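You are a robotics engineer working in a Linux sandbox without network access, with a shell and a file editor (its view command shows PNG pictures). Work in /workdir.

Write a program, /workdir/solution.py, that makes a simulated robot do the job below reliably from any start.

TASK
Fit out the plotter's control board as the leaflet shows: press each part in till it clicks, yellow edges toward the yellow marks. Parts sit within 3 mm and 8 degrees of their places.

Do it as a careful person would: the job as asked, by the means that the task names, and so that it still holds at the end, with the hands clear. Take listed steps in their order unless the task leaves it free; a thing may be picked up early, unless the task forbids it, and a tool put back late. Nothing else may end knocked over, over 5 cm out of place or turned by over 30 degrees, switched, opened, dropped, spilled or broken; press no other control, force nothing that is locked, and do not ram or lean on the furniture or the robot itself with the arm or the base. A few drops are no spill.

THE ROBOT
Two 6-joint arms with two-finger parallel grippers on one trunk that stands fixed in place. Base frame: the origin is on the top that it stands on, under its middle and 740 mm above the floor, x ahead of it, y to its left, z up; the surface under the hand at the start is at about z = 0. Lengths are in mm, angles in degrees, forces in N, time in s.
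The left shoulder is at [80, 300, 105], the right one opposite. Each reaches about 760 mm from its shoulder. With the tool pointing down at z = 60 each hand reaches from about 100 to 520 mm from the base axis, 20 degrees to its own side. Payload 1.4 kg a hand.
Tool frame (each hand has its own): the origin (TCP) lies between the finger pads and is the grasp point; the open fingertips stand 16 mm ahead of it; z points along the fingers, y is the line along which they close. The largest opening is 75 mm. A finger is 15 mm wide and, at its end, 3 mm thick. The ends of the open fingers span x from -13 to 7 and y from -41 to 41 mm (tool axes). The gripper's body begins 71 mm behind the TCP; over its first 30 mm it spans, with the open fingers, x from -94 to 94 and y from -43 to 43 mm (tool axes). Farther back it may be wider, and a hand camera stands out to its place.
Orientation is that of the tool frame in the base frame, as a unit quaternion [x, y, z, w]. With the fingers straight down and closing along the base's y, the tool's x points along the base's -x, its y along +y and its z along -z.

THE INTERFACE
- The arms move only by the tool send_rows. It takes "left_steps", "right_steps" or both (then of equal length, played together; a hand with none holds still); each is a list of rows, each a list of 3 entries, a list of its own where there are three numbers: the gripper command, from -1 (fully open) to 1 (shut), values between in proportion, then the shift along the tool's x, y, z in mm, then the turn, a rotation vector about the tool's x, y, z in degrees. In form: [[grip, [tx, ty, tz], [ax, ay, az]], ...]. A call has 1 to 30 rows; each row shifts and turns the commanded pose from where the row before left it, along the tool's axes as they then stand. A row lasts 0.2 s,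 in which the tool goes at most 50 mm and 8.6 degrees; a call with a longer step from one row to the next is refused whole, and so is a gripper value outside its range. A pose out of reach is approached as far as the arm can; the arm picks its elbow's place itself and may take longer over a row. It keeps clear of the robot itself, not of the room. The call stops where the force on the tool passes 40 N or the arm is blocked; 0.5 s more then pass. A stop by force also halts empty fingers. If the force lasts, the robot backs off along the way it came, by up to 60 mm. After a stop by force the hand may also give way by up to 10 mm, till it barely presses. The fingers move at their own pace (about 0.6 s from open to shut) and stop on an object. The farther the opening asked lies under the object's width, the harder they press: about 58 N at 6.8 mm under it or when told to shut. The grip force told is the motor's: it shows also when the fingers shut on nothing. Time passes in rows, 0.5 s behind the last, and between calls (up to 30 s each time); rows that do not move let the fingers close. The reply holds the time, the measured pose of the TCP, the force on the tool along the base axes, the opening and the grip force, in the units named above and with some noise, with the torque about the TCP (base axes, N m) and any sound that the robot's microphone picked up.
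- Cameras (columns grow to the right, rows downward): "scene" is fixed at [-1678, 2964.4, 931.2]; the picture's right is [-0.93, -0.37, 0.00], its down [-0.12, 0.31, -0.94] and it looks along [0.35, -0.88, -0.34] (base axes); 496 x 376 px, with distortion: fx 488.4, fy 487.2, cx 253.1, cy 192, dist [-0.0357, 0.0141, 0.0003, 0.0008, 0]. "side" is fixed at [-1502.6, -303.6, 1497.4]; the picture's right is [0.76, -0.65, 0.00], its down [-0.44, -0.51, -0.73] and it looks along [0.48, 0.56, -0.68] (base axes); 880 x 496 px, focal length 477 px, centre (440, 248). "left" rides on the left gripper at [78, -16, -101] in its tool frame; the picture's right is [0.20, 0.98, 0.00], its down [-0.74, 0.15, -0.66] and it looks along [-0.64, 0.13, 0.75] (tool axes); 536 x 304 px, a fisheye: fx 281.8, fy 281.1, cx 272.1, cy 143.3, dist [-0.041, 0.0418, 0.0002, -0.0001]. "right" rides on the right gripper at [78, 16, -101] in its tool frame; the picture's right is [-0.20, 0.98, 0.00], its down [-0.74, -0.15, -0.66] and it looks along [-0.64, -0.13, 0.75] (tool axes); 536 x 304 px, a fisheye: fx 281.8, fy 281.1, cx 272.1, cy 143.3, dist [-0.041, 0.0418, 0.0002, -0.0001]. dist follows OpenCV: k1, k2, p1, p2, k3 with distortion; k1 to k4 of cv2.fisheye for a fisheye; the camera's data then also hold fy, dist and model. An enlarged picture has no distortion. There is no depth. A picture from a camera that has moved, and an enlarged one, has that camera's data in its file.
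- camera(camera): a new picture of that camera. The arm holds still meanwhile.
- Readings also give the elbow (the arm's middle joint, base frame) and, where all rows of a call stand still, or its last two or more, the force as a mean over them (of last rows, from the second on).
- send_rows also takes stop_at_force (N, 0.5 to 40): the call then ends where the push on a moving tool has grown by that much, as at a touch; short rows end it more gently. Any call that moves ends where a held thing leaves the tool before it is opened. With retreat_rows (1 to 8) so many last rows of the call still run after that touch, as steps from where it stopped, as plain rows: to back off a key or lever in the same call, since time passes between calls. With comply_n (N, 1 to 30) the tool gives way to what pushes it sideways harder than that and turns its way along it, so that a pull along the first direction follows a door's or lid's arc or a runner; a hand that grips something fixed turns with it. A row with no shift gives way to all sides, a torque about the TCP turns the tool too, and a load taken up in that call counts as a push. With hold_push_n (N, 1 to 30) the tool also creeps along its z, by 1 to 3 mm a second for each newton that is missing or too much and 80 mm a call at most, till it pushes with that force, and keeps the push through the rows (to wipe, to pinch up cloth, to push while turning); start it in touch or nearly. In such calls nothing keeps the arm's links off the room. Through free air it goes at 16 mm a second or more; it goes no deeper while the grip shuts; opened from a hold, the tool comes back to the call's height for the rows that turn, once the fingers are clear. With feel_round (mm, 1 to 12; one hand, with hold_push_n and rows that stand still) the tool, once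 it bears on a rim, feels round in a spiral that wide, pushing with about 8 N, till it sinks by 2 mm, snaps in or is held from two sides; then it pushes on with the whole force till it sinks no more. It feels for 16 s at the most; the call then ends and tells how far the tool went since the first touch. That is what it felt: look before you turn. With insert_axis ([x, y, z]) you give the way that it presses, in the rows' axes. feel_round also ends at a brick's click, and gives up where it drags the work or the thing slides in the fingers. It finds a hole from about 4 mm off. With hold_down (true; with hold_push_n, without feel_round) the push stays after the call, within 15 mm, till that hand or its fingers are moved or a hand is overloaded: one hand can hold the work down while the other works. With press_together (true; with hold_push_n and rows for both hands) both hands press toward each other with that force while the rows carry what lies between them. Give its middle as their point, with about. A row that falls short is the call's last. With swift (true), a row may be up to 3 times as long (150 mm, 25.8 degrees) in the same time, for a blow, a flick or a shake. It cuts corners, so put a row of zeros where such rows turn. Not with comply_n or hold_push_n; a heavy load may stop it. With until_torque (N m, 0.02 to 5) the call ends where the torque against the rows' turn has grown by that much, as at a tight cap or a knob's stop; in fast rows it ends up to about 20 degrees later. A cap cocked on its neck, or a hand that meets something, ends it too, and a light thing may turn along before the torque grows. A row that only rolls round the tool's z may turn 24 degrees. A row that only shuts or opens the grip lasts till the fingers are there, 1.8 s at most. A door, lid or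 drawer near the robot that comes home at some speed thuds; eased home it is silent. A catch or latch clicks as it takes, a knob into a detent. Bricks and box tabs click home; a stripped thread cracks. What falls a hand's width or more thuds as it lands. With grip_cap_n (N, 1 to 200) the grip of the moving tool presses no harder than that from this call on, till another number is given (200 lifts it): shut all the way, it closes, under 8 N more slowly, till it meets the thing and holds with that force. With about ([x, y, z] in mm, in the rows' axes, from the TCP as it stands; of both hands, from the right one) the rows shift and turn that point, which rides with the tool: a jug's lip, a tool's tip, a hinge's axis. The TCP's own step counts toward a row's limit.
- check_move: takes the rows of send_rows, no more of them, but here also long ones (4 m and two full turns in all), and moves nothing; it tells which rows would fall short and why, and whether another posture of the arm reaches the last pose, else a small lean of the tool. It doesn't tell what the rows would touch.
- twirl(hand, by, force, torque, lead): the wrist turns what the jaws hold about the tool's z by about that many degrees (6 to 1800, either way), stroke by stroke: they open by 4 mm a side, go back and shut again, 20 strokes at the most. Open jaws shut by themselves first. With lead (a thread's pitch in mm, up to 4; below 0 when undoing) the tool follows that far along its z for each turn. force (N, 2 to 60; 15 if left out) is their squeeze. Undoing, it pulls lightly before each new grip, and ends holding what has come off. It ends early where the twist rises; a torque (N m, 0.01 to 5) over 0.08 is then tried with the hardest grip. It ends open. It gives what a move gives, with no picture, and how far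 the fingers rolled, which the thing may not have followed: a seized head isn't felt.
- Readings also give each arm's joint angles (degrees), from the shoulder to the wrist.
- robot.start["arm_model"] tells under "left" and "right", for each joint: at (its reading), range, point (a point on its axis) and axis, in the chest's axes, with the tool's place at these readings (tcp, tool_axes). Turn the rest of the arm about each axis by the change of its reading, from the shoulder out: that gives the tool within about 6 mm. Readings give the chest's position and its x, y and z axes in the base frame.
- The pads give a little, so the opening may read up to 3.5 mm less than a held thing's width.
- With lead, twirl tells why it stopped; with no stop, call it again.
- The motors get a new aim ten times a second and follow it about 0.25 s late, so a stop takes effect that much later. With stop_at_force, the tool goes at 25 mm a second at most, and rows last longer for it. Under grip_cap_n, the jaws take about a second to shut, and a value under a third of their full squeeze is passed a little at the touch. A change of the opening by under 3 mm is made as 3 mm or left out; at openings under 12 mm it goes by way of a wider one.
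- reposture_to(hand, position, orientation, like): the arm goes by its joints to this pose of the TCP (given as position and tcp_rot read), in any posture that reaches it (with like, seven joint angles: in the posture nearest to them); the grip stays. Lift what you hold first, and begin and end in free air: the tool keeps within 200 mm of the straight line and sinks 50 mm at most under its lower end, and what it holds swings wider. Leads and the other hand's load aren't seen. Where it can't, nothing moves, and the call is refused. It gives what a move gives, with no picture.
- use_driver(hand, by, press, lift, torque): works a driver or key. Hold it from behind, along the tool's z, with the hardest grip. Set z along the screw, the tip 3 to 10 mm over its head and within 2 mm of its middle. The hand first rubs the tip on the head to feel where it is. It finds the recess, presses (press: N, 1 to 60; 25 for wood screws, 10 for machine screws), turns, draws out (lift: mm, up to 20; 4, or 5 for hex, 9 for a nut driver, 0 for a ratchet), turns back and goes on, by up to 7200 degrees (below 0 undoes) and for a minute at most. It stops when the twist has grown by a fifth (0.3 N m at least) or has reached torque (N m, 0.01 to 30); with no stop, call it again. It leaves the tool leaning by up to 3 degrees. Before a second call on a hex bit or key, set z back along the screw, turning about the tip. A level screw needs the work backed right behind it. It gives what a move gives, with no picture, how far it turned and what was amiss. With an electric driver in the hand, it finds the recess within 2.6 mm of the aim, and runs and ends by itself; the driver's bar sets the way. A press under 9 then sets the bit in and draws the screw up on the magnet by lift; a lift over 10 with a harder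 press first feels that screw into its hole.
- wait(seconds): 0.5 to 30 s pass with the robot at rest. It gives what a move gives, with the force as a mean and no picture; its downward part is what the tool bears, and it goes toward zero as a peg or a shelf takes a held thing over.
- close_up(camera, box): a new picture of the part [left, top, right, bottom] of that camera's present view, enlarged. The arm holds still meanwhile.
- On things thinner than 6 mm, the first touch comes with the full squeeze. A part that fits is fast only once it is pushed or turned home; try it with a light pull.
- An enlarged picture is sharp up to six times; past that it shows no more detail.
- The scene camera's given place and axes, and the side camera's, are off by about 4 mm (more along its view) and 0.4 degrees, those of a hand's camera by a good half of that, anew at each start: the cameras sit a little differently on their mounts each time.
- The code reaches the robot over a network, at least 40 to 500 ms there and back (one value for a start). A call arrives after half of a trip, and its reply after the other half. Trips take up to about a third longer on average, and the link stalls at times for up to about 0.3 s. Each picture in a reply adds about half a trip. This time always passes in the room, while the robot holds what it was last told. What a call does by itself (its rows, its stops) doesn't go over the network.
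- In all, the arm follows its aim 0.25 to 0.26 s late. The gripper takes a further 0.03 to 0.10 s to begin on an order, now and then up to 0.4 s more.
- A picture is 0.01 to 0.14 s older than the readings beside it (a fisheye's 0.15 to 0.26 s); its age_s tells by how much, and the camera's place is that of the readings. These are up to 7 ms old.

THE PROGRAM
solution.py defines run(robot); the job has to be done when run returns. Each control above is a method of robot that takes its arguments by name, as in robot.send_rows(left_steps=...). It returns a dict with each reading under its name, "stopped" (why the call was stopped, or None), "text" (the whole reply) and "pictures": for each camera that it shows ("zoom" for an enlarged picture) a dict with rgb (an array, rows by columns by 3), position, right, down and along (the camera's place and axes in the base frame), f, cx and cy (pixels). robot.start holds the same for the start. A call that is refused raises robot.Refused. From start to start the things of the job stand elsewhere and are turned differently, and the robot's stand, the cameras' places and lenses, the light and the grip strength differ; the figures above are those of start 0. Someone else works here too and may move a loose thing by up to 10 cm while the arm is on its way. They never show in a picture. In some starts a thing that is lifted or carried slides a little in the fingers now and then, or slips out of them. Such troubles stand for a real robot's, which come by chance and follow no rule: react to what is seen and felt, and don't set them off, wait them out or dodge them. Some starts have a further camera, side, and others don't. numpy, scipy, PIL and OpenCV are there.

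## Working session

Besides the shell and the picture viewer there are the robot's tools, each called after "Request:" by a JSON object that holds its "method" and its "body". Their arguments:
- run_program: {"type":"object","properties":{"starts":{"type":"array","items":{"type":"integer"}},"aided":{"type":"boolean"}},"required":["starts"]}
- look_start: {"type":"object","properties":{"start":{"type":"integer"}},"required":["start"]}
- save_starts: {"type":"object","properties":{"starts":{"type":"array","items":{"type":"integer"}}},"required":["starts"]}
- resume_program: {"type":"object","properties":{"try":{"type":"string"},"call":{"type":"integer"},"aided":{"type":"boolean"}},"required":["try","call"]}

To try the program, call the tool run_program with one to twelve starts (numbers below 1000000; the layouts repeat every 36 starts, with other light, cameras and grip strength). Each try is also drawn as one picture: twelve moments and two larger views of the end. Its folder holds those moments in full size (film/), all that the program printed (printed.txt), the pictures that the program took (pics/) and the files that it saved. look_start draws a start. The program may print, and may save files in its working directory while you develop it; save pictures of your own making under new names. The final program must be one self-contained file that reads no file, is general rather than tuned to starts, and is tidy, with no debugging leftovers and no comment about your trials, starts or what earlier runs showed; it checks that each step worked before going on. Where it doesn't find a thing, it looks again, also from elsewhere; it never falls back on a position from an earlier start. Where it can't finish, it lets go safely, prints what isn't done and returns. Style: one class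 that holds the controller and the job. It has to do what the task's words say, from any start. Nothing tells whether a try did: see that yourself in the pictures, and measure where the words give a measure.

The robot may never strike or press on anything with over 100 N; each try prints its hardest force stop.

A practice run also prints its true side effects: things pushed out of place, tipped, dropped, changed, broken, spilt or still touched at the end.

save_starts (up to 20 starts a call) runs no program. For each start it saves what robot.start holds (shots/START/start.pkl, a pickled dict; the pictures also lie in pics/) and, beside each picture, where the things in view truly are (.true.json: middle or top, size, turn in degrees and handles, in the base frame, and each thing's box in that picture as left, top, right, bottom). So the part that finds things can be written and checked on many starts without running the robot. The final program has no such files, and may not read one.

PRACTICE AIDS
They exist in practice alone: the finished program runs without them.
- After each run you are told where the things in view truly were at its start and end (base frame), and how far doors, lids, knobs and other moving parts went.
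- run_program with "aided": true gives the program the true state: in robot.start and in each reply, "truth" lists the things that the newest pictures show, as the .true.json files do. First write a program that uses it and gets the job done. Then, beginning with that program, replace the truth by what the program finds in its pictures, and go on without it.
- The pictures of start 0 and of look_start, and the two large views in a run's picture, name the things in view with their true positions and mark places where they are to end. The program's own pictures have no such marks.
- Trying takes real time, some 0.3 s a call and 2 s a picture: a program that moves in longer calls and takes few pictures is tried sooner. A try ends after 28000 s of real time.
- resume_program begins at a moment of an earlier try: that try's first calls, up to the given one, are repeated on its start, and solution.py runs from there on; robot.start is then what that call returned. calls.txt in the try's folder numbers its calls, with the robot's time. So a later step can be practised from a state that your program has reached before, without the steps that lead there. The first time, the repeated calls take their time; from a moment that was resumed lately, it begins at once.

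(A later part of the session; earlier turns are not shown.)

```bash
cd /workdir; cat src/p_parts.py; cat /tmp/m2.py
```

```text
    # ------------------------------------------------------------ planning how to hold a part

    def access(self, hand, shape, T, ways, play, solids, force=0):
        """The cost for a hand to come down with each of some grasps on a part at T, and to press it with a force;
        infinite where it can't."""
        arm, tools, cost = self.arm[hand], T @ ways.tool, np.full(len(ways.width), np.inf)
        k = np.nonzero((tools[:, 2, 2] < -.6) & (np.abs(tools[:, 2, 1]) < .5))[0]
        joints = backward(arm, np.array([tools[k], shift(0, 0, headroom(shape, T)) @ tools[k]]))
        reach = slack(arm, joints).min(0)
        k, joints, reach = k[reach > 1.5], joints[:, reach > 1.5], reach[reach > 1.5]
        if len(k):
            space = np.minimum(*(room(hand, tools[k], ways.width[k] + extra, solids) for extra in (play, -1.5)))
            fits = space > np.clip(1.1 - .4 * self.setbacks, -2, .3)
            k, joints, reach, space = k[fits], joints[:, fits], reach[fits], space[fits]
            free = self.clearance(hand, joints, self.furniture(), -99, False).min(0)
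            weakness = np.maximum(force - strength(arm, joints[0]), 0)
            cost[k] = np.where(free > 2, 10 / np.maximum(space, .3) + 10 * np.maximum(-space, 0) + 60 / reach + 60 / np.maximum(free, 2)
                               + 8 * (1 + tools[k, 2, 2]) + 60 * tools[k, 2, 1] ** 2 + 3 * weakness + .3 * weakness ** 2, np.inf)
        return cost

    def placing(self, hand, part, ways, goals):
        """The cost of setting a part down at each goal with each grasp."""
        solids, seated = self.things(part), goals[:, 2, 3] > BOARD_TOP
        sights = unit((goals[:, None] @ ways.tool @ self.mount[hand])[..., :3, 3] - goals[:, None, :3, 3])
        return (np.array([self.access(hand, part.shape, goal, ways, 6, solids, force) for goal, force in zip(goals, 27 * seated)])
                + 60 * np.maximum(.6 - sights[..., 2], 0) * seated[:, None])

    def relays(self, part, goals, count=50):
        """For each hand, some grasps to take a part over with, and what it costs from there to bring it to a goal."""
        ways = grasps(part.kind)
        last = {hand: cheapest(ways, self.placing(hand, part, ways, goals).min(0), count, self.random) for hand in SIDE}
        relays = {}
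        for hand in SIDE:
            between, final = cheapest(ways, 0, min(count, 150), self.random), some(last[OTHER[hand]], slice(100))
            between.cost += HANDOVER + (passing(part.shape, hand, between, final) + final.cost).min(1, initial=np.inf)
            relays[hand] = Record(**{name: np.r_[values, vars(between)[name]] for name, values in vars(last[hand]).items()})
        return relays

    def prospects(self, hand, part, ways, goals, relays):
        """What it costs to bring a part from each grasp to a goal: at once, and by way of each of the other hand's relays."""
        onward = relays[OTHER[hand]]
        return self.placing(hand, part, ways, goals).min(0), HANDOVER + passing(part.shape, hand, ways, onward) + onward.cost

    def grounded(self, part):
        """A lying part's pose, raised or lowered onto what seems to bear it."""
        corners, heights = carry(part.T, part.shape.corners), np.arange(-9, 9, .5)
        points = corners[corners[:, 2] < corners[:, 2].min() + 2] + heights[:, None, None] * Z
        clear = np.minimum(gap(points, near(self.things(part), middle(part), 60)), points[..., 2]).min(1) > -.1
        return shift(0, 0, min(heights[1:][clear[1:] & ~clear[:-1]], key=abs, default=0)) @ part.T

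    def pickup(self, part, goals, relays, count=60):
        """The cost, hand and grasp of the best way to pick a part up. The choice is the more varied, the more went wrong."""
        ways, solids, best = grasps(part.kind), self.things(part), (np.inf, None, None)
        holder = self.holder_of(part)
        for hand in SIDE:
            cost = self.access(hand, part.shape, self.grounded(part), ways, 5, solids)
            if holder is not None:
                cost += 2 * max(norm((holder - self.arm[OTHER[hand]].base)[:2, 3]) - 610, 0)
            options = cheapest(ways, cost, 400, self.random, 4)
            direct = cheapest(options, self.placing(hand, part, options, goals).min(0), 1, self.random, .3 + 2 * self.setbacks)
            others = cheapest(ways, cost, count, self.random, 2 + self.setbacks)
            others.cost += self.prospects(hand, part, others, goals, relays)[1].min(1, initial=np.inf)
            for choice in direct, others:
                if choice.cost.min(initial=np.inf) < best[0]:
                    best = choice.cost.min(), hand, some(choice, choice.cost.argmin())
        return best

    def pokes(self, hand, points, lean, solids, paths=np.zeros((1, 1, 3))):
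        """Poses in which the shut fingertips come down on some of these points and can slide along the paths from there.
        Returns the points' indices, the poses and their joint angles."""
        bearing, tilt, roll = self.random.uniform(0, (360, lean, 360), (len(points), 3)).T
        tools = shift(points) @ turn(2, bearing) @ turn(1, 180 - tilt) @ turn(2, roll) @ shift(-1, 0, -TIP)
        tools[:, 2, 3] = points[:, 2] - (tools[:, 2, :3] @ finger_points(0).T).min(1)
        stations = shift(paths) @ tools
        joints = backward(self.arm[hand], np.r_[stations, shift(0, 0, HOVER) @ stations[[0, -1]]])
        k = np.nonzero(slack(self.arm[hand], joints).min(0) > 3)[0]
        k = k[own_room(joints[:, k]).min(0) > -20][:500]
        k = k[self.clearance(hand, joints[:, k], self.surroundings(hand), -99).min(0) > 2]
        for station in stations:
            k = k[room(hand, shift(0, 0, 2.5) @ station[k], np.zeros(len(k)), solids) > 1.5] if len(k) else k
        if not len(k):
            raise Setback('there is no room for the fingers')
        return k, tools[k], joints[0, k]

    # ------------------------------------------------------------ taking, passing and setting down

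    def track(self, hand, part, shift_error, turn_error):
        """Takes a close look at a part that the hand is about to take."""
        view = self.masked(self.picture(hand, middle(part), part.shape.radius + 3 * shift_error + 4), part)
        if part.hand:
            view.blockers[9:21] = placed(part.T @ inv(part.held), gripper_solids(part.hand, round(part.width, 1)))
        found = rated(part.shape, view, part.T, shift_error + 1, turn_error + 2)
        if not found.good and not (found.fit > .6 and found.count > 80):
            found = hypotheses(part.kind, view, middle(part))[0]
            part.sure = found.good and norm(difference(found.T, part.T)[3:]) < 25
            if not part.sure:
                raise Setback('the part is not where it was')
        if not note(part, found, view, loosened(part, shift_error, turn_error)):
            raise Setback('the part lies the other way round')

    def inspect(self, hand, part, errors=(1.5, .4, 1.5, 1.5, 5, 1.5)):
        """Looks how a part sits in the fingers, given the errors along the tool's axes. False if it is the other way round."""
        part.T = self.tool(hand) @ part.held
        view = self.masked(self.picture(hand, middle(part), part.shape.radius + 8), part)
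        axes = np.kron(np.eye(2), view.tool[:3, :3])
        for doubt in (1, 3):
            known = Record(T=view.tool @ part.held, weight=axes @ np.diag((doubt * np.array(errors)) ** -2.) @ axes.T)
            found = scored(part.shape, view, hunt(part.shape, view, known))
            if found.good or found.fit > .55 and found.count > 80:
                same = note(part, found, view, loosened(known, 3, 3))
                part.held = inv(view.tool) @ part.T
                return same
        return True

    def check_hold(self, part):
        if self.width(part.hand) < part.width - min(3.5, part.width / 2):
            part.T, part.hand, part.sure = self.tool(part.hand) @ part.held, None, False
            raise Setback('the part has left the fingers')

    def clasp(self, hand, part, way):
        """Shuts the fingers on a part, and checks by their gap that they have it. One in the other hand is tugged at first."""
        arrived = norm(difference(self.tool(hand), part.T @ way.tool)[:3]) < 4
        if arrived:
            self.set_width(hand, 0)
        if arrived and part.hand:
            joints = self.joints(hand)
            for force in (5, 0):
                self.bear(hand, joints, -force * self.tool(hand)[:3, 2], 2)
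        if not (arrived and -2.4 < self.width(hand) - way.width < (0 if part.hand else 1.2)):
            self.set_width(hand, max(way.width + 7, self.width(hand) + 7 * arrived))
            self.glide(hand, self.tool(hand) @ shift(0, 0, -45))
            part.sure = False
            raise Setback('the fingers did not shut on the part')
        held = inv(self.tool(hand)) @ part.T
        held[1, 3] += (carry(inv(way.tool), part.shape.centre) - carry(held, part.shape.centre))[1]
        part.hand, part.held, part.width, part.misses = hand, held, self.width(hand), 0

    def take(self, hand, part, way):
        """Picks a lying part up."""
        tool, openings = part.T @ way.tool, np.minimum(way.width + np.array([14., 10, 7, 5]), OPEN)
        space = room(hand, np.array([self.grounded(part) @ way.tool] * 4), openings, self.things(part))
        up, rise = unit(Z - tool[2, 1] * tool[:3, 1]), headroom(part.shape, part.T)
        self.park(OTHER[hand])
        self.set_width(hand, openings[np.argmax(np.minimum(space, openings / 5 - way.width / 5))])
        self.travel(hand, backward(self.arm[hand], shift(0, 0, rise) @ tool))
        self.track(hand, part, 2, 1)
        self.glide(hand, shift(14 * up) @ part.T @ way.tool)
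        self.track(hand, part, .7, .4)
        self.settle(hand, backward(self.arm[hand], shift(14 * up) @ part.T @ way.tool), 1)
        if carry(part.T @ way.tool, finger_points(0))[:, 2].min() < lowest(part.shape, part.T) + 2.5:
            self.glide(hand, shift(5 * up) @ part.T @ way.tool, 5, .5)
            self.glide(hand, shift(-2 * up) @ part.T @ way.tool, 5)
        else:
            self.glide(hand, part.T @ way.tool, 5, .5)
        self.clasp(hand, part, way)
        height, part.moves = self.tool(hand)[2, 3], 0
        try:
            self.unnest(part)
            self.lift(hand, height + rise - self.tool(hand)[2, 3])
            if self.tool(hand)[2, 3] < height + rise - 12:
                raise Setback('the part does not come up')
        except Setback:
            part.sure = False
            self.let_go(part)
            raise
        self.check_hold(part)
        self.inspect(hand, part)

    def meeting(self, giver, part, way):
        """The giver's joint angles at which the other hand can come up to the part and the giver can draw back."""
        taker, count = OTHER[giver], 15000
        poses = pose(Rotation.random(count, self.random).as_matrix(), self.random.uniform((240, -90, 130), (400, 90, 260), (count, 3)))
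        strokes = shift(np.outer((0, -.5, -1), APPROACH * Z))[:, None]
        joints = {giver: backward(self.arm[giver], poses @ inv(part.held) @ strokes), taker: backward(self.arm[taker], poses @ way.tool @ strokes)}
        reach = np.min([slack(self.arm[hand], joints[hand]) for hand in SIDE], (0, 1))
        best = np.inf, None
        for k in np.nonzero(reach > 6)[0][:80]:
            free = min(self.clearance(hand, joints[hand][:, k], self.furniture(), 60).min() for hand in SIDE)
            spacing = min(gap(arm_points(self.arm[hand], joints[hand][0, k]), self.arm_solids(OTHER[hand], joints[OTHER[hand]][0, k])).min()
                          for hand in SIDE)
            cost = 200 / reach[k] + 200 / max(free, 1) + 600 / max(spacing - 50, 1) + sum(self.effort(hand, joints[hand][0, k]) for hand in SIDE)
            if free > 12 and spacing > 65 and cost < best[0]:
                best = cost, joints[giver][0, k]
        return best[1]

    def hand_over(self, part, way, joints):
        """Passes a part to the other hand, with the giver at these joint angles."""
        giver, taker, width = part.hand, OTHER[part.hand], part.width
        self.park(taker)
        self.set_width(taker, way.width + 10)
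        self.travel(giver, joints)
        self.check_hold(part)
        self.inspect(giver, part, (1, .4, 1, 1, 3, 1))
        try:
            self.travel(taker, backward(self.arm[taker], part.T @ way.tool @ shift(0, 0, -APPROACH)))
            self.track(taker, part, 4, 1.5)
            for distance in (30, 14):
                self.glide(taker, part.T @ way.tool @ shift(0, 0, -distance))
                with suppress(Setback):
                    self.track(taker, part, .7, .4)
            self.glide(taker, part.T @ way.tool @ shift(0, 0, -14), 5, 1)
            before = self.tool(giver)
            self.glide(taker, part.T @ way.tool, 5, .5)
            part.T = self.tool(giver) @ inv(before) @ part.T
            self.clasp(taker, part, way)
        except Setback:
            self.back_off(taker, part)
            raise
        self.set_width(giver, width + 9)
        self.back_off(giver, part)
        self.check_hold(part)
        self.inspect(taker, part)

    def back_off(self, hand, part):
        """Draws an empty hand back from a part in the other one."""
        distance = APPROACH - norm(self.tool(hand)[:3, 3] - middle(part))
        if distance > 0:
            self.glide(hand, self.tool(hand) @ shift(0, 0, -distance))
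        self.park(hand)

    def let_go(self, part):
        """Opens the fingers just enough and draws them up from a part that stands by itself."""
        hand, part.T = part.hand, self.tool(part.hand) @ part.held
        self.anchor(hand)
        self.set_width(hand, part.width + 6.5)
        part.hand, part.weight = None, belief(part.T, 2, 4).weight
        self.lift(hand, headroom(part.shape, part.T))

    def resting_places(self, part, count):
        """Poses in which a part would lie by itself on the bare bench top, with room round it."""
        places = carry(self.board, self.random.uniform((-330, -175, 2 - BOARD_TOP), (330, 135, 2 - BOARD_TOP), (600, 3)))
        places = places[gap(places + 4 * Z, np.r_[self.things(part), self.furniture()]) > 45][:count]
        rests = resting_poses(part.kind)
        return shift(places) @ turn(2, self.random.uniform(0, 360, len(places))) @ rests[np.arange(len(places)) % len(rests)]

    def set_aside(self, part):
        """Lays the held part on the bench top: so that it lies steadily, or else as it hangs from the fingers."""
        hand, goals, way = part.hand, self.resting_places(part, 200), one_way(inv(part.held), part.width + .8)
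        hanging = shift(goals[:, :3, 3]) @ turn(2, self.random.uniform(0, 360, len(goals))) @ turn(0, 180) @ part.held
        hanging[:, 2, 3] += 2 - np.minimum(lowest(part.shape, hanging), (hanging @ way.tool[0])[:, 2, 3] - TIP)
        cost = self.placing(hand, part, way, np.r_[goals, hanging])[:, 0] + np.repeat([0, 60], len(goals))
        if not np.isfinite(cost.min(initial=np.inf)):
            raise Setback('there is no place to lay the part')
        self.park(OTHER[hand])
        self.descend(hand, shift(-Z) @ np.r_[goals, hanging][np.argmin(cost + self.random.uniform(0, 3, len(cost)))] @ way.tool[0], 1)
        self.let_go(part)
        part.sure = False

    def pass_on(self, part, onward, costs):
        """Hands the part over with the best grasp for which both arms can meet. Tells whether there was one."""
        order = np.argsort(costs + 2 * self.setbacks * self.random.gumbel(size=len(costs)))
        for k in order[:min(12, np.isfinite(costs).sum())]:
            joints = self.meeting(part.hand, part, some(onward, k))
            if joints is not None:
                self.hand_over(part, some(onward, k), joints)
                return True
        return False

    def best_push(self, part):
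        """The hand, its pose and its path to push a part to more open ground, or at least to none that is worse."""
        T, solids, count = self.grounded(part), self.things(part), 3000
        corners, ways = carry(T, part.shape.corners), turn(2, self.random.uniform(0, 360, count))[:, :3, 0]
        moves, centre = ways * self.random.uniform(20, 60, (count, 1)), carry(T, part.shape.centre)
        starts = centre + ways * (((corners - centre) @ ways.T).min(0) - self.random.uniform(7, 12, count))[:, None]
        starts[:, 2] = corners[:, 2].min() + self.random.uniform(0, .4, count) * (np.ptp(corners[:, 2]) - 4)
        swept = corners + np.linspace(0, 1, 6)[1:, None, None, None] * moves[:, None] + 2 * Z
        ends, around = np.r_[[centre], centre + moves], near(np.r_[solids, self.furniture()], centre, 130)
        out = np.hypot(ends[:, 0] - 60, np.abs(ends[:, 1]) - 300)
        cramp = (np.maximum(np.abs(out - 300) - 100, 0) + np.maximum(100 - ends[:, 0], 0) - gap(ends + 4 * Z, around).clip(0, 45)) / 2
        cost = cramp[1:] + 20 * (gap(swept, around).min((0, 2)) < 0) + self.random.gumbel(size=count)
        order, paths = np.argsort(cost), np.linspace(0, 1, 4)[:, None, None] * (moves + 7 * ways)
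        for batch in np.array_split(order[cramp[1:][order] < cramp[0] + 4], 6):
            options, batch = [], np.tile(batch, 8000 // max(len(batch), 1))
            for hand in SIDE:
                with suppress(Setback):
                    k, tools, _ = self.pokes(hand, starts[batch], 60, solids, paths[:, batch])
                    clear = gap(carry(tools, finger_points(0)), placed(T, part.shape.solids)).min(1) > 3
                    options += [(cost[i] + 8 * tool[2, 2], hand, tool, paths[-1, i]) for i, tool in zip(batch[k[clear]], tools[clear])]
            if options:
                return min(options, key=lambda option: option[0])[1:]
        raise Setback(f'the {part.kind} is out of reach')

    def shove(self, part):
        """Pushes away a part that lies where it can't be taken."""
        for hand in SIDE:
            self.park(hand)
            self.set_width(hand, 0)
        hand, tool, path = self.best_push(part)
        self.travel(hand, backward(self.arm[hand], shift(0, 0, HOVER) @ tool))
        before, part.sure = middle(part), False
        with suppress(Setback):
            self.track(hand, part, 3, 1.5)
        tool = shift(middle(part) - before) @ tool
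        self.descend(hand, tool)
        part.T, part.sure = shift(path) @ part.T, False
        self.glide(hand, shift(path) @ tool, 4)
        self.glide(hand, shift(.9 * path + HOVER * Z) @ tool)
import sys; sys.path.insert(0,'/workdir/dev')
from tp import *
d='/workdir/runs/047_start33'
for n in (1,2):
    v=load(d+'/view%03d.pkl'%n); v.cache={}; fingers=finger_outline(v.width,v.mount[:3,3]); t=time.time()
    fits=[(refine(fingers,[v],belief(v.tool,3,.15),v.tool@shift(.75*a-.65*c,b,.65*a+.75*c),(10,8,5,3,2,2)),a,b,c) for a in range(-9,10,2) for b in range(-9,10,2) for c in (0,)]
    fits.sort(key=lambda x:-x[0].fit); print(time.time()-t)
    for f,a,b,c in fits[:5]: print(n,'%.2f'%f.fit,a,b,c,(inv(v.tool)@f.T)[:3,3].round(1))
```

```bash
cd /workdir/dev; cat tp.py full.py; sed -n 1,60p ../src/e_things.py; head -30 ../runs/047_start33/log.txt | cut -c1-200
```

```text
from dv import *
up=lambda T:T[2,:3]
from harness import NAMES
def state(n):
    st=load(glob.glob(f'/workdir/runs/03[23]_start{n}/start.pkl')[0] if glob.glob(f'/workdir/runs/03[23]_start{n}/start.pkl') else sorted(glob.glob(f'/workdir/runs/02[4-9]_start{n}/start.pkl'))[-1])
    f=Fitter(Record(start=st,Refused=KeyError)); vars(f).update(load(f'/workdir/dev/states/{n}.pkl'))
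    for p in f.parts: vars(p).update({**vars(new_part(p.kind,p.T)),**vars(p),'shape':part_shape(p.kind)})
    return f
if __name__=='__main__':
  print({k:len(grasps(k).cost) for k in KINDS})
  for n in map(int,sys.argv[1:]):
    f=state(n); out=[]; t=time.time(); f.parts_=list(f.parts)
    for step,(kind,x,y) in enumerate(STEPS):
        goals=f.board@seats_of(kind,x,y); ch=[p for p in f.loose() if p.kind==kind]
        if not ch: out.append(f'{kind[:4]}:none'); continue
        rel=f.relays(ch[0],goals); (c,h,w),p=min(((f.pickup(p,goals,rel),p) for p in ch),key=lambda a:a[0][0])
        out.append(f'{kind[:4]}:{c:.0f}'+(str(middle(p).round().astype(int).tolist())+'%.1f'%p.T[2,2] if c>80 else '')); p.T=goals[0]; p.step=step
    print(n,' '.join(out),'%.0fs'%(time.time()-t),flush=True)
def at(d,c):
    f=Fitter(Record(Refused=KeyError,start=load(f'/workdir/runs/{d}/start.pkl'))); vars(f).update(load(f'/workdir/runs/{d}/state{c:04d}.pkl'))
    for p in f.parts: vars(p).update({**vars(new_part(p.kind,p.T)),**vars(p),'shape':part_shape(p.kind)})
    return f
import sys; sys.path.insert(0,'/workdir/dev')
from dv import *
ims=[]; d=None
for i in sys.argv[3:]:
    if ':' in i: d,i=i.split(':'); fits=stream(f'/workdir/runs/{d}/fits.pkl')
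    i=int(i); v=load(f'/workdir/runs/{d}/view{i:03d}.pkl'); it=[(SH(k),T) for n,k,T,_ in fits if n==i and np.isfinite(T).all()]
    v.rgb=(255*(v.rgb/255)**float(os.environ.get('G',.7))).astype('u1')
    ims.append(draw(v,[] if os.environ.get('RAW') else it[-1:],float(sys.argv[2]),f'{d[-2:]}:{i}',.7))
    if it and os.environ.get('REL'): print(i,(inv(it[-1][1])@v.tool)[:3].T.ravel())
tile(ims,int(sys.argv[1]))
# ---------------------------------------------------------------- the things of the job

BOARD_TOP = 18.
SOCKET_TOP = 9.3
SHAFT_TOP = 18.9
KINDS = {  # main colour and its patch's radius, height of the shoulder on the socket, the socket's colour, size and slots
    'controller': ('blue', 8, 6.2, 'black', (41, 20.6), [(0, s * 7.62, 37, 1.45) for s in (1, -1)]),
    'display': ('grey', 9, 6.2, 'black', (23.2, 29.8), [(0, s * 12.2, 19.2, 1.45) for s in (1, -1)]),
    'stepper': ('red', 5, 6.2, 'black', (18, 23.15), [(s * 6.35, 0, 1.45, 19.2) for s in (1, -1)]),
    'fuse': ('purple', 5, 6.4, 'black', (18.6, 5.1), [(s * 4.6, 0, 5.7, 1.3) for s in (1, -1)]),
    'relay': ('grey', 7, 7, 'black', (10.4, 18.1), [(0, s * 6.5, 6.5, 1.3) for s in (1, -1)]),
    'motor plug': ('green', 6, 8, 'green', (24.3, 11.2), [(0, 0, 20.4, 7.2)]),
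    'power plug': ('orange', 5, 8, 'orange', (14.9, 11.2), [(0, 0, 10.8, 7.2)]),
    'knob': ('black', 6, 9.6, 'metal', (14, 14), [])}
KINDS = {kind: Record(**dict(zip(('colour', 'blob', 'shoulder', 'socket', 'size', 'slots'), row))) for kind, row in KINDS.items()}
UNMARKED = ('fuse', 'knob')

# The leaflet's steps: which part goes where on the board.
STEPS = [('controller', -66, -42), ('display', 12, -40), ('stepper', -80, 6), ('stepper', -35, 6), ('stepper', 10, 6),
         ('fuse', 50, 6), ('relay', 90, 6), ('motor plug', -80, 52), ('motor plug', -35, 52), ('motor plug', 10, 52),
         ('power plug', 66, 52), ('knob', 80, -42)]
NESTS = [[('stepper', -60, 30), ('controller', 35, 30), ('fuse', -60, -30), ('stepper', -10, -30), ('stepper', 40, -30)],
         [('display', -52, 30), ('relay', 10, 30), ('motor plug', 60, 30), ('motor plug', -60, -30),
          ('power plug', -5, -30), ('motor plug', 50, -30)]]


def pin_rows(kind):
    """A module's two headers and their pins."""
    blocks = []
    for x, y, width, depth in KINDS[kind].slots:
        blocks += [block('black', span(x, width + 1.15), span(y, depth + 1.15), (6.2, 8.5), .2),
                   block('pins', span(x, width - .85), span(y, depth - .85), (0, 6.2))]
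    return blocks


def plug(colour, width, ways):
    blocks = [block(colour, width, 13, (8, 23.8), .6), block(colour, width - 2.35, 6.7, (0, 8.6), .3),
              block('yellow', width - 1.5, (-6.85, -2.65), (19.7, 24.05), .2)]
    for x in (np.arange(ways) - (ways - 1) / 2) * 5:
        blocks += [block('black', span(x, 3.3), span(2, 4.05), (23.8, 23.82)),
                   block('metal', span(x, 3.4), (-6.8, -6.5), span(14.65, 3.4), 0, 1)]
    return blocks


@lru_cache(None)
def part_shape(kind):
    """A part's frame has its origin under its middle, z up and the yellow edge toward -y."""
    return make_shape({
        'controller': [block('blue', 44, 18.4, (8.5, 10.1), .15), block('metal', (-6, 13.9), 11.9, (10.1, 18), .4),
                       block('metal', (-22.45, -14.4), 7.6, (10.1, 13.55), .7),
                       block('yellow', 26.15, (-9.6, -6.1), (8.8, 12.15), .3), *pin_rows('controller')],
        'display': [block('white', 38.3, 29.25, (8.5, 9.95), .15), block('white', 36.3, 20.2, (9.95, 16.5), .4),
                    block('black', 31.1, 15, (16.5, 16.52)), block('yellow', 24.1, (-14.9, -10.1), (8.85, 12.05), .3),
                    *pin_rows('display')],
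        'stepper': [block('red', 15.4, 20.45, (8.5, 10.35), .15), block('yellow', 9.1, (-10.22, -5.5), (10.25, 15.05), .3),
                    block('red', 11.1, (-4.7, 9.1), (10.35, 13.65), .1), *pin_rows('stepper'),
                    *(block('metal', span(2.69 * k, 1.33), (-4.6, 9.05), (13.65, 25.12)) for k in range(-2, 3))],
        'fuse': [block('purple', 18.2, 4.4, (6.45, 17.5), .3), block('purple', 18.7, 5.5, (17.5, 19.27), .3),
                 *(block('metal', span(x, 5.25), .82, (-.05, 6.45)) for x in (4.57, -4.57))],
        'relay': [block('grey', 15.55, 22.2, (7, 31.95), .7), block('yellow', 14.8, (-11.35, -6.2), (25.9, 32.2), .2),
[66 c42 v16] calibrated [310.8 229.6] 10
[66 c42 v16] search ()
[73 c44 v17] examine [452. 324.  12.] ['stepper'] best 1.00 stepper [451 323  10] up[ 0.  0. -1.] low -2.2 y0.9 | d[-15   2  -3] tilt 180 yaw -80.0
[79 c46 v18]   study ok stepper [451 324  11] up[ 0.  0. -1.] low -1.9 y2.2 | d[-15   3  -2] tilt 180 yaw -80.0
[84 c48 v19] examine [459. 192.  12.] ['controller'] best 1.12 controller [463 183   9] up[ 0. -0.  1.] low -0.6 y1.0 | d[-13   1   0] tilt 0 yaw -71.0
[89 c50 v20]   study ok controller [462 183   8] up[-0.  0.  1.] low -0.9 y2.5 | d[-14   1  -1] tilt 0 yaw -71.0
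[95 c52 v21] examine [196.  49.  12.] ['knob'] best 0.73 knob [201  52   9] up[-0.9 -0.4  0.3] low -5.7 y0.0 | d[-203   -9    0] tilt 0 yaw 53.0
[110 c58 v24]   study FAILED knob [201  47   9] up[ 0.9 -0.1  0.3] low -3.9 y1.0 | d[-203  -14    0] tilt 0 yaw 53.0
[114 c60 v25] examine [391.  62.  12.] ['knob'] best 1.04 knob [390  59  10] up[-0. -0.  1.] low 1.2 y0.0 | d[-14  -2   1] tilt 0 yaw 53.0
[118 c62 v26]   study ok knob [390  61   9] up[0. 0. 1.] low 0.0 y1.0 | d[-14   0   0] tilt 0 yaw 53.0
[127 c65 v27] examine [128. -75.  12.] ['motor plug'] best 1.09 motor plug [126 -80   9] up[0.1 1.  0.2] low 0.6 y1.0 | d[-10  -2   2] tilt 90 yaw 129.0
[133 c67 v28]   study ok motor plug [125 -76   8] up[0. 1. 0.] low 1.3 y2.5 | d[-11   2   1] tilt 90 yaw 129.0
[138 c69 v29] examine [312. -91.  22.] ['display', 'relay'] best 0.80 relay [314 -87  21] up[-0.1  0.9 -0.4] low 3.2 y1.0 | d[-12   4   5] tilt 101 yaw 178.0
[146 c71 v30]   study ok relay [319 -86  17] up[ 1.  -0.  -0.2] low 5.8 y1.1 | d[-7  5  1] tilt 101 yaw 178.0
[151 c73 v31] examine [470.   6.  12.] ['motor plug'] best 1.01 motor plug [473  11  13] up[0.7 0.7 0.2] low -0.2 y1.0 | d[-13   7   6] tilt 90 yaw -172.0
[160 c76 v32]   study ok motor plug [470   7  10] up[ 0.  1. -0.] low 2.9 y2.5 | d[-16   3   3] tilt 90 yaw -172.0
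[164 c78 v33] examine [433.  99.  12.] ['motor plug'] best 1.02 motor plug [436  98   7] up[0. 1. 0.] low 0.1 y1.0 | d[-15  -1   0] tilt 90 yaw 59.0
[169 c80 v34]   study ok motor plug [439 100   6] up[-0.  1.  0.] low -0.5 y2.5 | d[-12   1  -1] tilt 90 yaw 59.0
[174 c82 v35] examine [191. 349.  12.] ['stepper'] best 0.92 stepper [190 347  13] up[-0. -0. -1.] low 0.1 y0.7 | d[-18   0   0] tilt 180 yaw 97.0
[179 c84 v36]   study ok stepper [192 346  13] up[-0.  0. -1.] low -0.1 y2.5 | d[-16  -1   0] tilt 180 yaw 97.0
[184 c86 v37] examine [409. 425.  12.] ['stepper'] best 1.20 stepper [399 423  13] up[-0. -0. -1.] low 0.2 y0.8 | d[-15   0   0] tilt 180 yaw -152.0
[189 c88 v38]   study ok stepper [398 424  12] up[-0. -0. -1.] low -0.6 y2.1 | d[-16   1  -1] tilt 180 yaw -152.0
[194 c90 v39] overlook left [310. 547. 287.]
[198 c92 v40] examine [133. 447.  22.] ['fuse'] best 1.06 fuse [123 435  13] up[0.  1.  0.1] low 10.6 y0.0 | d[-16  -3   6] tilt 87 yaw 179.0
[202 c94 v41]   study ok fuse [123 435  10] up[0. 1. 0.] low 7.8 y1.0 | d[-16  -3   3] tilt 87 yaw 179.0
[212 c98 v42] examine [348. 215.  30.] ['power plug'] best 1.18 power plug [347 211  19] up[0. 0. 1.] low 7.0 y1.0 | d[-16   0  -2] tilt 0 yaw -30.0
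[222 c101 v43]   study ok power plug [348 209  21] up[ 0. -0.  1.] low 8.6 y2.5 | d[-15  -2   0] tilt 0 yaw -30.0
[229 c103 v44] overlook left [ 83. 790. 380.]
[238 c106 v45] examine [202.  40.  12.] ['display'] best 1.15 display [200  50  10] up[-0. -0.  1.] low 1.5 y1.0 | d[-9 -4  2] tilt 0 yaw 156.0
[245 c108 v46]   study ok display [198  55  12] up[ 0. -0.  1.] low 3.5 y2.5 | d[-11   1   4] tilt 0 yaw 156.0
```

```bash
cd /workdir/dev; cat ../src/d_seeing.py; cat harness.py
```

```text
# ---------------------------------------------------------------- colours and edges

BENCH = np.array([100., 132, 156])


def bench_colour(pictures):
    """The usual colour of the blue bench top in some pictures of one camera."""
    rgb = np.concatenate([picture[::3, ::3].reshape(-1, 3) for picture in pictures]).astype(float)
    red, green, blue = rgb.T
    return np.median(rgb[(blue > 1.25 * red) & (green > 1.1 * red) & (blue > green) & (green > 70)], 0)


def tones(rgb):
    red, green, blue = np.moveaxis(rgb + 8, -1, 0)
    total = red + green + blue
    return np.stack([np.log(total / 3), (red - blue) / total, (2 * green - red - blue) / total], -1)


@lru_cache(None)
def colour_table():
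    """For each colour and material, how far the colour speaks for that material (-1 to 1)."""
    tone = tones(grid(*[(np.arange(64) + .5) ** 2 / 64 ** 2 * 290] * 3))
    density = []
    for look in LOOKS.values():
        spread = np.zeros((3, 3))
        spread[np.tril_indices(3)] = look[4:]
        distance = (((tone - look[1:4]) @ np.linalg.inv(spread).T) ** 2).sum(1)
        density.append((1 + distance / 12) ** -7.5 / np.diag(spread).prod())
    density, common = np.array(density, 'f4').T, np.array([look[0] for look in LOOKS.values()], 'f4')
    others = (density @ common)[:, None] - density * common + .5
    return np.c_[(density - others) / (density + others), np.zeros((len(tone), 3), 'f4')].T.copy()


def evidence(view, material, blur=0.):
    """A map of how far each pixel speaks for a material."""
    if 'colour' not in view.cache:
        level = np.minimum(np.sqrt(cv2.GaussianBlur(view.rgb * view.gain.astype('f4'), (0, 0), .7) / 290) * 64, 63).astype(int)
        view.cache['colour'] = level @ (4096, 64, 1)
    if (material, blur) not in view.cache:
        sharp = colour_table()[material][view.cache['colour']]
        view.cache[material, blur] = cv2.GaussianBlur(sharp, (0, 0), blur) if blur else sharp
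    return view.cache[material, blur]


def contrast(view, blur):
    """The picture in channels whose steps count alike as edges."""
    if blur not in view.cache:
        mix = np.float32([[.4, .5, .1], [1.4, -1.4, 0], [.7, .7, -1.4]])
        view.cache[blur] = cv2.GaussianBlur(np.sqrt(view.rgb.astype('f4') + 6) @ mix.T, (0, 0), blur)
    return view.cache[blur]


def shows(view, points, border=3, margin=.7):
    """Which points lie in the picture with nothing of the robot or other known things before them."""
    local = carry(inv(view.eye), points)
    seen = (local[:, 2] > 20) & within(view.lens, pixels(view.lens, local), border)
    seen[seen] = ~hidden(view.eye[:3, 3], points[seen], view.blockers, margin)
    return seen


def find_edges(view, points, tangents, reach):
    """For points on expected edges: the offset in pixels to the nearest clear edge, its weight,
    and how the offset changes as the point moves."""
    uv = project(view, points)
    along = unit(project(view, points + .1 * tangents) - uv)
    normal, step = along[:, ::-1] * (-1, 1), max(.7, reach / 8)
    offsets = np.arange(-14, 15) * step
    line, image = uv[:, None] + offsets[:, None] * normal[:, None], contrast(view, 1. if step < 1.5 else 2.)
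    profile = sum(sample(image, line + s * (2 * step + 1) * along[:, None]) for s in (-1, 0, 1)) / 3
    slope = norm(profile[:, 2:] - profile[:, :-2]) / (2 * step) ** .5
    before, here, after = slope[:, :-2], slope[:, 1:-1], slope[:, 2:]
    offsets = offsets[2:-2] + step * np.clip((after - before) / (4 * here - 2 * after - 2 * before + 1e-6), -.5, .5)
    strength = ((here >= before) & (here > after)) * here ** 2 / (here ** 2 + .35 ** 2)
    best = np.arange(len(uv)), (strength * np.exp(-.5 * (offsets / reach) ** 2)).argmax(1)
    rate = ((project(view, points[:, None] + .1 * np.eye(3)) - uv[:, None]) * normal[:, None]).sum(2) / .1
    return offsets[best], strength[best], rate


def seen_outline(shape, T, view):
    if hasattr(shape, 'lines'):
        return shape.lines
    return outline(shape, carry(inv(T), view.eye[:3, 3]), lambda points: shows(view, carry(T, points)))


def belief(T, shift_error, turn_error):
    """A pose with the inverse covariance of its error, as a nudge about the shape's centre."""
    return Record(T=T, weight=np.diag(np.r_[np.ones(3) * shift_error, np.ones(3) * turn_error] ** -2.), fit=0., count=0)


def loosened(known, shift_error, turn_error):
    spread = np.linalg.inv(known.weight) + np.linalg.inv(belief(known.T, shift_error, turn_error).weight)
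    return Record(**{**vars(known), 'weight': np.linalg.inv(spread)})


def refine(shape, views, prior, start=None, reaches=(16, 10, 6, 4, 3, 2)):
    """Fits a shape's pose to the edges in some views. The result's fit is the share of edges that were found."""
    T = prior.T if start is None else start
    for reach in reaches:
        rows = []
        for view in views:
            lines = seen_outline(shape, T, view)
            if len(lines.index) > 5:
                points = carry(T, lines.point)
                offset, strength, rate = find_edges(view, points, lines.tangent @ T[:3, :3].T, reach)
                turning = np.radians(np.cross(points - carry(T, shape.centre), rate))
                rows.append(np.c_[offset, strength, np.where(lines.inner == lines.outer, .4, 1), rate, turning])
        if not rows:
            return Record(T=T, weight=prior.weight, fit=0., count=0)
        rows = np.concatenate(rows)
        (offset, strength, trust), J = rows[:, :3].T, rows[:, 3:]
        drift, step = difference(prior.T, T, shape.centre), np.zeros(6)
        for _ in range(5):
            w = strength * trust / (1 + ((offset - J @ step) / (.4 * reach)) ** 2) ** 2 / reach ** 2
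            weight = (J.T * w) @ J + prior.weight
            step = np.linalg.solve(weight, (J.T * w) @ offset + prior.weight @ drift)
        T = nudge(T, step, shape.centre)
    fit = np.average(strength * np.exp(-.5 * ((offset - J @ step) / np.maximum(1.5, .2 * norm(J[:, :3]))) ** 2), weights=trust)
    return Record(T=T, weight=weight, fit=float(fit), count=len(offset))


def edge_field(view, blur):
    """The edges at each pixel, as the cosine and sine of twice the angle across them."""
    if 'edges' not in view.cache:
        dx, dy = (cv2.Sobel(contrast(view, 1.), -1, *order) / 8 for order in ((1, 0), (0, 1)))
        view.cache['edges'] = np.dstack([dx * dx - dy * dy, 2 * dx * dy]).reshape(*dx.shape[:2], 2, 3).sum(3)
        view.cache['edges'] /= (dx * dx + dy * dy).sum(2, keepdims=True) + .04
    return cv2.GaussianBlur(view.cache['edges'], (0, 0), blur)


def hunt(shape, view, prior, size=1500, keep=3):
    """Like refine, for a pose that may be so far off that the nearest edges are the wrong ones."""
    lines, random = seen_outline(shape, prior.T, view), np.random.default_rng(0)
    if len(lines.index) < 20:
        return refine(shape, [view], prior)
    pick = random.permutation(len(lines.index))[:220]
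    points, tangents = carry(prior.T, lines.point[pick]), lines.tangent[pick] @ prior.T[:3, :3].T
    uv = project(view, points)
    rate = np.stack([project(view, carry(nudge(prior.T, .1 * step, shape.centre), lines.point[pick])) - uv for step in np.eye(6)]) / .1
    along = unit(project(view, points + .1 * tangents) - uv)
    trust = np.where(lines.inner == lines.outer, .4, 1)[pick]
    wanted = np.c_[along[:, 1] ** 2 - along[:, 0] ** 2, -2 * along.prod(1)] * (trust / trust.sum())[:, None]
    across = (rate * along[:, ::-1] * (-1, 1)).sum(2)
    metric = across @ across.T / len(pick)
    steps = random.normal(size=(2 * size, 6)) @ np.linalg.cholesky(np.linalg.inv(prior.weight)).T
    for blur in (6, 5, 4, 3, 2.2, 1.5):
        field = sample(edge_field(view, blur), uv.astype('f4') + np.tensordot(steps.astype('f4'), rate.astype('f4'), 1))
        score = field.reshape(len(steps), -1) @ wanted.ravel() - .004 * (steps @ prior.weight * steps).sum(1)
        best = []
        for step in steps[np.argsort(-score)[:200]]:
            if len(best) < 10 and all((step - other) @ metric @ (step - other) > 20 for other in best):
                best.append(step)
        noise = random.normal(size=(size, 6)) @ np.linalg.cholesky(np.linalg.inv(8 * metric / blur ** 2 + prior.weight)).T
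        steps = np.r_[best, np.array(best)[(len(best) * random.random(size) ** 1.5).astype(int)] + noise]
    return max((refine(shape, [view], prior, nudge(prior.T, step, shape.centre), (5, 3, 2, 2)) for step in best[:keep]),
               key=lambda found: found.fit)


def merged(shape, known, found, view):
    """Weighs a pose fitted in one view, whose distance is its weakest side, against what was known."""
    sight = np.r_[carry(found.T, shape.centre) - view.eye[:3, 3], 0, 0, 0]
    spread = np.linalg.inv(found.weight) + .01 ** 2 * np.outer(sight, sight) + np.diag(np.repeat([.15, .6], 3) ** 2)
    weight = np.linalg.inv(spread) + known.weight
    step = np.linalg.solve(weight, known.weight @ difference(known.T, found.T, shape.centre))
    return nudge(found.T, step, shape.centre), weight


def swarm(points, materials, signs, views, T, spreads, random, axes=np.eye(4), size=1500, rounds=7):
    """Searches round T, by spreads along and about some axes, for the pose at which tinted points fall on their colours."""
    spread = np.kron(np.eye(2), axes[:3, :3]) * spreads
    mean, spread, best = np.zeros(6), spread @ spread.T, None
    for _ in range(rounds):
        steps = mean + random.normal(size=(size, 6)) @ np.linalg.cholesky(spread + 1e-6 * np.eye(6)).T
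        poses = shift(T[:3, 3] + steps[:, :3]) @ spin(steps[:, 3:]) @ pose(T[:3, :3])
        score = np.zeros(size)
        for view in views:
            uv = pixels(view.lens, carry(inv(view.eye) @ poses, points).astype('f4'))
            seen = in_sight(view, uv)
            for material in np.unique(materials):
                pick = materials == material
                score += (sample(evidence(view, material, 1.5), uv[:, pick]) * seen[:, pick]) @ signs[pick]
        elite = steps[np.argsort(-score)[:size // 30]]
        if best is None or score.max() > best[0]:
            best = score.max(), poses[score.argmax()]
        mean, spread = elite[:10].mean(0), 1.2 * np.cov(elite.T)
    return best[1]


def in_sight(view, uv):
    """1 at the pixels that lie in the picture and are not filled by the hand's own fingers, else 0."""
    if 'clear' not in view.cache:
        view.cache['clear'] = np.pad(np.ones(view.lens.size[::-1] - 2, 'f4'), 1)
        for a, s in itertools.product(range(len(FINGER) - 1), (1, -1)):
            corners = finger_corners(view.width, FINGER[a:a + 2]) * (1, s, 1)
            hull = cv2.convexHull(project(view, carry(view.tool, corners)).clip(-5000, 5000).astype('i4'))
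            cv2.fillConvexPoly(view.cache['clear'], hull, 0)
    return sample(view.cache['clear'], uv)
import os,sys,pickle,time,json,traceback
os.environ['OMP_NUM_THREADS']='1'
from main import *
import main
cv2.setNumThreads(1)
np.set_printoptions(suppress=True,precision=1,linewidth=200)
NAMES={'controller module':'controller','display module':'display','stepper driver module':'stepper','purple fuse':'fuse','relay':'relay','motor plug':'motor plug','power plug':'power plug','menu knob':'knob'}
class Tap:
    def __init__(s,robot,dev): s.robot=robot; s.dev=dev; s.start=robot.start; s.Refused=robot.Refused; s.calls=0; s.f=open('moves.pkl','wb')
    def __getattr__(s,name):
        def call(**k):
            s.calls+=1
            try: r=getattr(s.robot,name)(**k)
            except s.Refused as e: s.dev.log('  REFUSED',name,str(e)[:150]); raise
            for t in r.get('truth') or []: s.dev.see(t)
            s.dev.last_truth=r.get('truth') or s.dev.last_truth
            if name=='check_move':
                if 'would meet' in r['text']: s.dev.log('  check:',r['text'][:150])
            elif name not in('camera','close_up'):
                pickle.dump((s.calls,name,k,{a:b for a,b in r.items() if a not in('pictures',)},{h:c.copy() for h,c in s.dev.command.items()}),s.f); s.f.flush()
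                odd=[l for l in r['text'].split('\n') if not l.startswith(('time','left_','right_','chest','stops so far','left joints allow','right joints allow'))]
                if odd: s.dev.log('  >>',' | '.join(odd)[:200].replace('; the commanded pose is now the measured one',''))
            return r
        return call
def bare(v):
    return v and Record(**{**vars(v),'cache':{}})
def up(T): return T[2,:3]
_scored=main.scored; LAST=[]
def scored_(shape,view,found):
    r=_scored(shape,view,found); LAST.append(r); del LAST[:-60]; return r
main.scored=scored_
_refine=main.refine; RLAST=[]
def refine_(*a,**k):
    r=_refine(*a,**k); RLAST.append(r); del RLAST[:-5]; return r
main.refine=refine_
def sc(r): return 'fit %.2f col %.2f yel %.0f sh %.2f n%d'%(r.fit,r.colour,r.yellow,r.share,r.count)
class TimeUp(Exception): pass
class GiveUp(Exception): pass
class Dev(Fitter):
    def see(s,t):
        s.known=[u for u in s.known if not(u['name']==t['name'] and norm(np.subtract(u['centre'],t['centre']))<4)]+[t]
    n=0; tag=''; last_truth=[]; stop_at=None
    def __init__(s,robot,state=None):
        s.logf=open('log.txt','w'); s.t0=time.time(); s.truth={}; s.fitsf=open('fits.pkl','wb')
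        now=robot.start
        tap=Tap(robot,s)
        if state: tap.start=pickle.load(open(os.path.dirname(state)+'/start.pkl','rb'))
        s.known=list(tap.start.get('truth') or []); super().__init__(tap)
        pickle.dump({k:v for k,v in tap.start.items()},open('start.pkl','wb'))
        if state:
            s.load(state); tap.calls=s.calls_
            if 'left_position' in now: s.readings=now
    def log(s,*a):
        print(f"[{s.readings['time']:.0f} c{s.robot.calls} v{s.n-1}]",*a,file=s.logf,flush=True)
    def picture(s,hand,target=None,radius=0.):
        v=super().picture(hand,target,radius); v.n=s.n; v.tag=s.tag; v.target=target; v.mount=s.mount[hand].copy(); v.call=s.robot.calls; v.truth=s.last_truth
        w=bare(v); w.rgb=cv2.imencode('.jpg',v.rgb,[1,97])[1]; w.blockers=v.blockers
        pickle.dump(w,open(f'view{s.n:03d}.pkl','wb')); s.n+=1
        return v
    def fitted(s,kind,T,**k): pickle.dump((s.n-1,kind,T.copy(),k),s.fitsf); s.fitsf.flush()
    def near_truth(s,kind,c,fresh=False):
        t=[t for t in (s.last_truth if fresh else s.known) if NAMES.get(t['name'])==kind]
        if not t: return '-'
        t=min(t,key=lambda t:norm(t['centre']-c)); return f"d{(c-t['centre']).round().astype(int)} tilt {t.get('tilt')} yaw {t.get('yaw')}"
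    def pp(s,p): return f"{p.kind} {middle(p).round().astype(int)} up{up(p.T)} low {lowest(p.shape,p.T):.1f} y{p.yellow:.1f} | {s.near_truth(p.kind,middle(p))}"
    def calibrate(s):
        s.tag='calib'; super().calibrate(); s.log('calibrated',s.board[:2,3],len(s.sightings)); s.save('calib.pkl')
    def overlook(s,w,e):
        s.tag='over'; v=super().overlook(w,e); s.log('overlook',v[0].hand,v[0].eye[:3,3].round()); return v
    def examine(s,point,kinds,earlier):
        s.tag='exam'; p,e=super().examine(point,kinds,earlier)
        if p: s.fitted(p.kind,p.T)
        s.log('examine',point.round(),kinds,'best %.2f'%max(r.score for r in LAST[-8*len(kinds):]),s.pp(p) if p else 'NONE '+s.near_truth(kinds[0],point)); return p,e
    def study(s,p):
        s.tag='study'; super().study(p); s.fitted(p.kind,p.T); s.log('  study','ok' if p.sure else 'FAILED',s.pp(p))
    def search(s,*a,**k):
        s.log('search',a); super().search(*a,**k); s.log('searched; missing',dict(s.missing()),'holders',list(s.holders))
    def track(s,hand,p,*a):
        s.tag='track'; T=p.T
        try: super().track(hand,p,*a)
        finally: s.fitted(p.kind,LAST[-1].T,prior=T); s.log('    track',sc(LAST[-1]),difference(p.T,T,p.shape.centre))
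    def inspect(s,hand,p,*a):
        s.tag='inspect'; T=p.held
        try: return super().inspect(hand,p,*a)
        finally: s.fitted(p.kind,LAST[-1].T,held=p.held); s.log('    inspect',sc(LAST[-1]),difference(p.held,T,p.shape.centre),'y%.1f'%p.yellow)
    def take(s,hand,p,way):
        s.log('  take',hand,s.pp(p),'w %.1f cost %.0f'%(way.width,way.cost),'down %.2f'%(p.T@way.tool)[2,2]); super().take(hand,p,way)
    def clasp(s,hand,p,way):
        e=difference(s.tool(hand),p.T@way.tool)
        s.shut=[]
        try: super().clasp(hand,p,way)
        finally: s.log('    clasp w %.1f/%.1f'%(s.shut[0] if s.shut else -1,way.width),'now %.1f'%s.width(hand),'ov %.1f'%way.overlap,'err',(p.T@way.tool)[:3,:3].T@e[:3],'sag',s.sag[hand])
    shut=[]
    def set_width(s,hand,w,**k):
        super().set_width(hand,w,**k); s.shut=s.shut+[s.width(hand)]
    def hand_over(s,p,way,j):
        s.log('  hand_over',p.hand,'w %.1f cost %.0f'%(way.width,way.cost),'angle %.0f'%np.degrees(np.arccos(inv(p.held)[:3,2]@way.tool[:3,2])),j.round()); super().hand_over(p,way,j)
    def set_aside(s,p): s.log('  set_aside',p.kind); super().set_aside(p)
    def sight_socket(s,hand,seat):
        s.tag='seat'; v,B=super().sight_socket(hand,seat); s.fitted('board',B); s.pair=(getattr(s,'pair',[])+[(v,B,RLAST[-1].fit)])[-2:]; return v,B
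    def sight_fit(s,p,seat,hands,doubt=1):
        held=p.held; s.pair=[]
        try: g=super().sight_fit(p,seat,hands,doubt)
        finally:
            if s.pair:
                (v0,B0,f0),(v1,B1,f1)=s.pair[0],s.pair[-1]
                pickle.dump((v0.n,p.kind,p.T.copy(),{}),s.fitsf); s.fitted(p.kind,B1@inv(B0)@p.T)
        e=inv(g)@p.T
        s.log('    fit b %.2f %.2f p %.2f'%(f0,f1,max(r.fit for r in RLAST[-1:])),'rel',e[:3,3],twist(e),'held',difference(p.held,held,p.shape.centre)[:3],'F',s.readings[p.hand+'_force']); return g
    def land(s,p,goal,drifts,tol):
        n=len(drifts); super().land(p,goal,drifts,tol)
        s.log('    land',len(drifts)-n,'astray %.2f'%astray(p,goal),' '.join('%.1f,%.1f'%(d[0],d[1]) for d in drifts[n-(n==1):]))
    def watch(s,p,T):
        r=super().watch(p,T); c=carry(T,p.shape.centre); e=s.eye(OTHER[p.hand])[:3,3]-c; o=unit(carry(T@inv(p.held),s.mount[p.hand][:3,3])-c)
        s.log('    watch',len(r),'d %.0f el %.2f own el %.2f cos %.2f'%(norm(e),unit(e)[2],o[2],unit(e)@o)); return r
    def wait(s,t):
        super().wait(t); s.log('      wait',[(s.width(h),round(s.tool(h)[2,3],1),s.readings[h+'_force'][2]) for h in SIDE])
        if time.time()-s.t0>s.limit: raise TimeUp
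    def sight_jam(s,h,p):
        s.tag='jam'
        try: B,T=super().sight_jam(h,p)
        finally: s.fitted(p.kind,LAST[-1].T)
        s.log('  jam',p.kind,T[:2,3],'%.0f out %.1f'%(twist(T)[2],way_out(p.kind,T)),sc(LAST[-1]),s.near_truth(p.kind,middle(p),True)); return B,T
    def stroke_grip(s,k):
        r=super().stroke_grip(k); s.log('    stroke',k.line[:2,1],'brace %.1f back %.1f'%(k.brace,k.back),r and (r[0],round(r[2],1))); return r
    def shove(s,p): s.log('  shove',s.pp(p)); super().shove(p)
    def pokes(s,h,*a): r=super().pokes(h,*a); s.log('    pokes',h,len(r[0])); return r
    def confirm(s,p,*a):
        try: super().confirm(p,*a)
        finally: s.fitted(p.kind,LAST[-1].T); s.log('  confirm',p.step,s.clicked,sc(LAST[-1]),s.near_truth(p.kind,middle(p),True))
    def bear(s,hand,j,force,*a,**k):
        r=super().bear(hand,j,force,*a,**k)
        if norm(force)>7: s.log('    bear',force,difference(s.tool(hand),forward(s.arm[hand],j))[:3],s.readings[hand+'_force'])
        return r
    def insert(s,p,step,seat):
        T=s.board@seat@inv(p.held); s.log('  insert',p.hand,p.kind,'down %.2f str %.0f'%(T[2,2],strength(s.arm[p.hand],backward(s.arm[p.hand],T)))); super().insert(p,step,seat)
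    limit=1e9; patience=99
    def advance(s,step):
        if time.time()-s.t0>s.limit: raise TimeUp
        if s.setbacks>s.patience: raise GiveUp
        s.save(f'state{s.robot.calls:04d}.pkl'); s.log('STEP',step,STEPS[step][0],'cpu %.0f real %.0f'%(time.process_time(),time.time()-s.t0))
        try: super().advance(step)
        except s.troubles as e: s.log('  SETBACK',repr(e)[:110],[f.name for f in traceback.extract_tb(e.__traceback__) if 'main' in f.filename][1:]); raise
    def recover(s):
        try: super().recover()
        except s.troubles as e: s.log('  SETBACK in recover',repr(e)[:110],[f.name for f in traceback.extract_tb(e.__traceback__) if 'main' in f.filename]); raise
    def save(s,name):
        s.calls_=s.robot.calls
        d={k:v for k,v in vars(s).items() if k not in('robot','troubles','logf','fitsf','t0','pair')}
        d['readings']={k:v for k,v in s.readings.items() if k!='pictures'}
        d['parts']=[Record(**{**vars(p),'shape':None,'view':bare(p.view) if not p.sure else None}) for p in s.parts]; d['overviews']=[bare(v) for v in s.overviews]
        pickle.dump(d,open(name,'wb'))
    def load(s,name):
        if name in SIDE: return Fitter.load(s,name)
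        vars(s).update(pickle.load(open(name,'rb')))
        for p in s.parts: vars(p).update({**vars(new_part(p.kind,p.T)),**vars(p),'shape':part_shape(p.kind)})
def surveyed(robot,cls=Dev):
    f=cls(robot); index=json.load(open('/workdir/dev/states/index.json')); fl=float(robot.start['pictures']['scene']['position'][0])
    f.number=next(k for k,v in index.items() if v==fl)
    keep={k:getattr(f,k) for k in('readings','command','unsure','grip','n')}
    f.load(f'/workdir/dev/states/{f.number}.pkl'); vars(f).update(keep)
    for h in SIDE: f.park(h)
    return f
def fresh(limit=2000,patience=5):
    def body(f):
        f.calibrate(); f.search(); f.save('survey.pkl'); steps(f,limit=limit,patience=patience)
    return guarded(body,Dev)
def guarded(body,make=surveyed):
    def run(robot):
        f=make(robot)
        try: body(f)
        except TimeUp: f.log('TIME UP')
        except Exception: f.log('EXC',traceback.format_exc()[-900:])
        f.log('END cpu %.0f real %.0f mem %.0f'%(time.process_time(),time.time()-f.t0,__import__('resource').getrusage(0).ru_maxrss/1024))
    return run
def steps(f,which=range(12),limit=2400,patience=5):
    f.limit,f.patience=limit,patience
    for step in which:
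        try: f.accomplish(step)
        except GiveUp:
            f.log('GAVE UP',step); f.finish()
            f.parts=[p for p in f.parts if not(p.step is None and f.jammed(p))]
    f.finish(); f.log('DONE',sorted(p.step for p in f.parts if p.step is not None))
```

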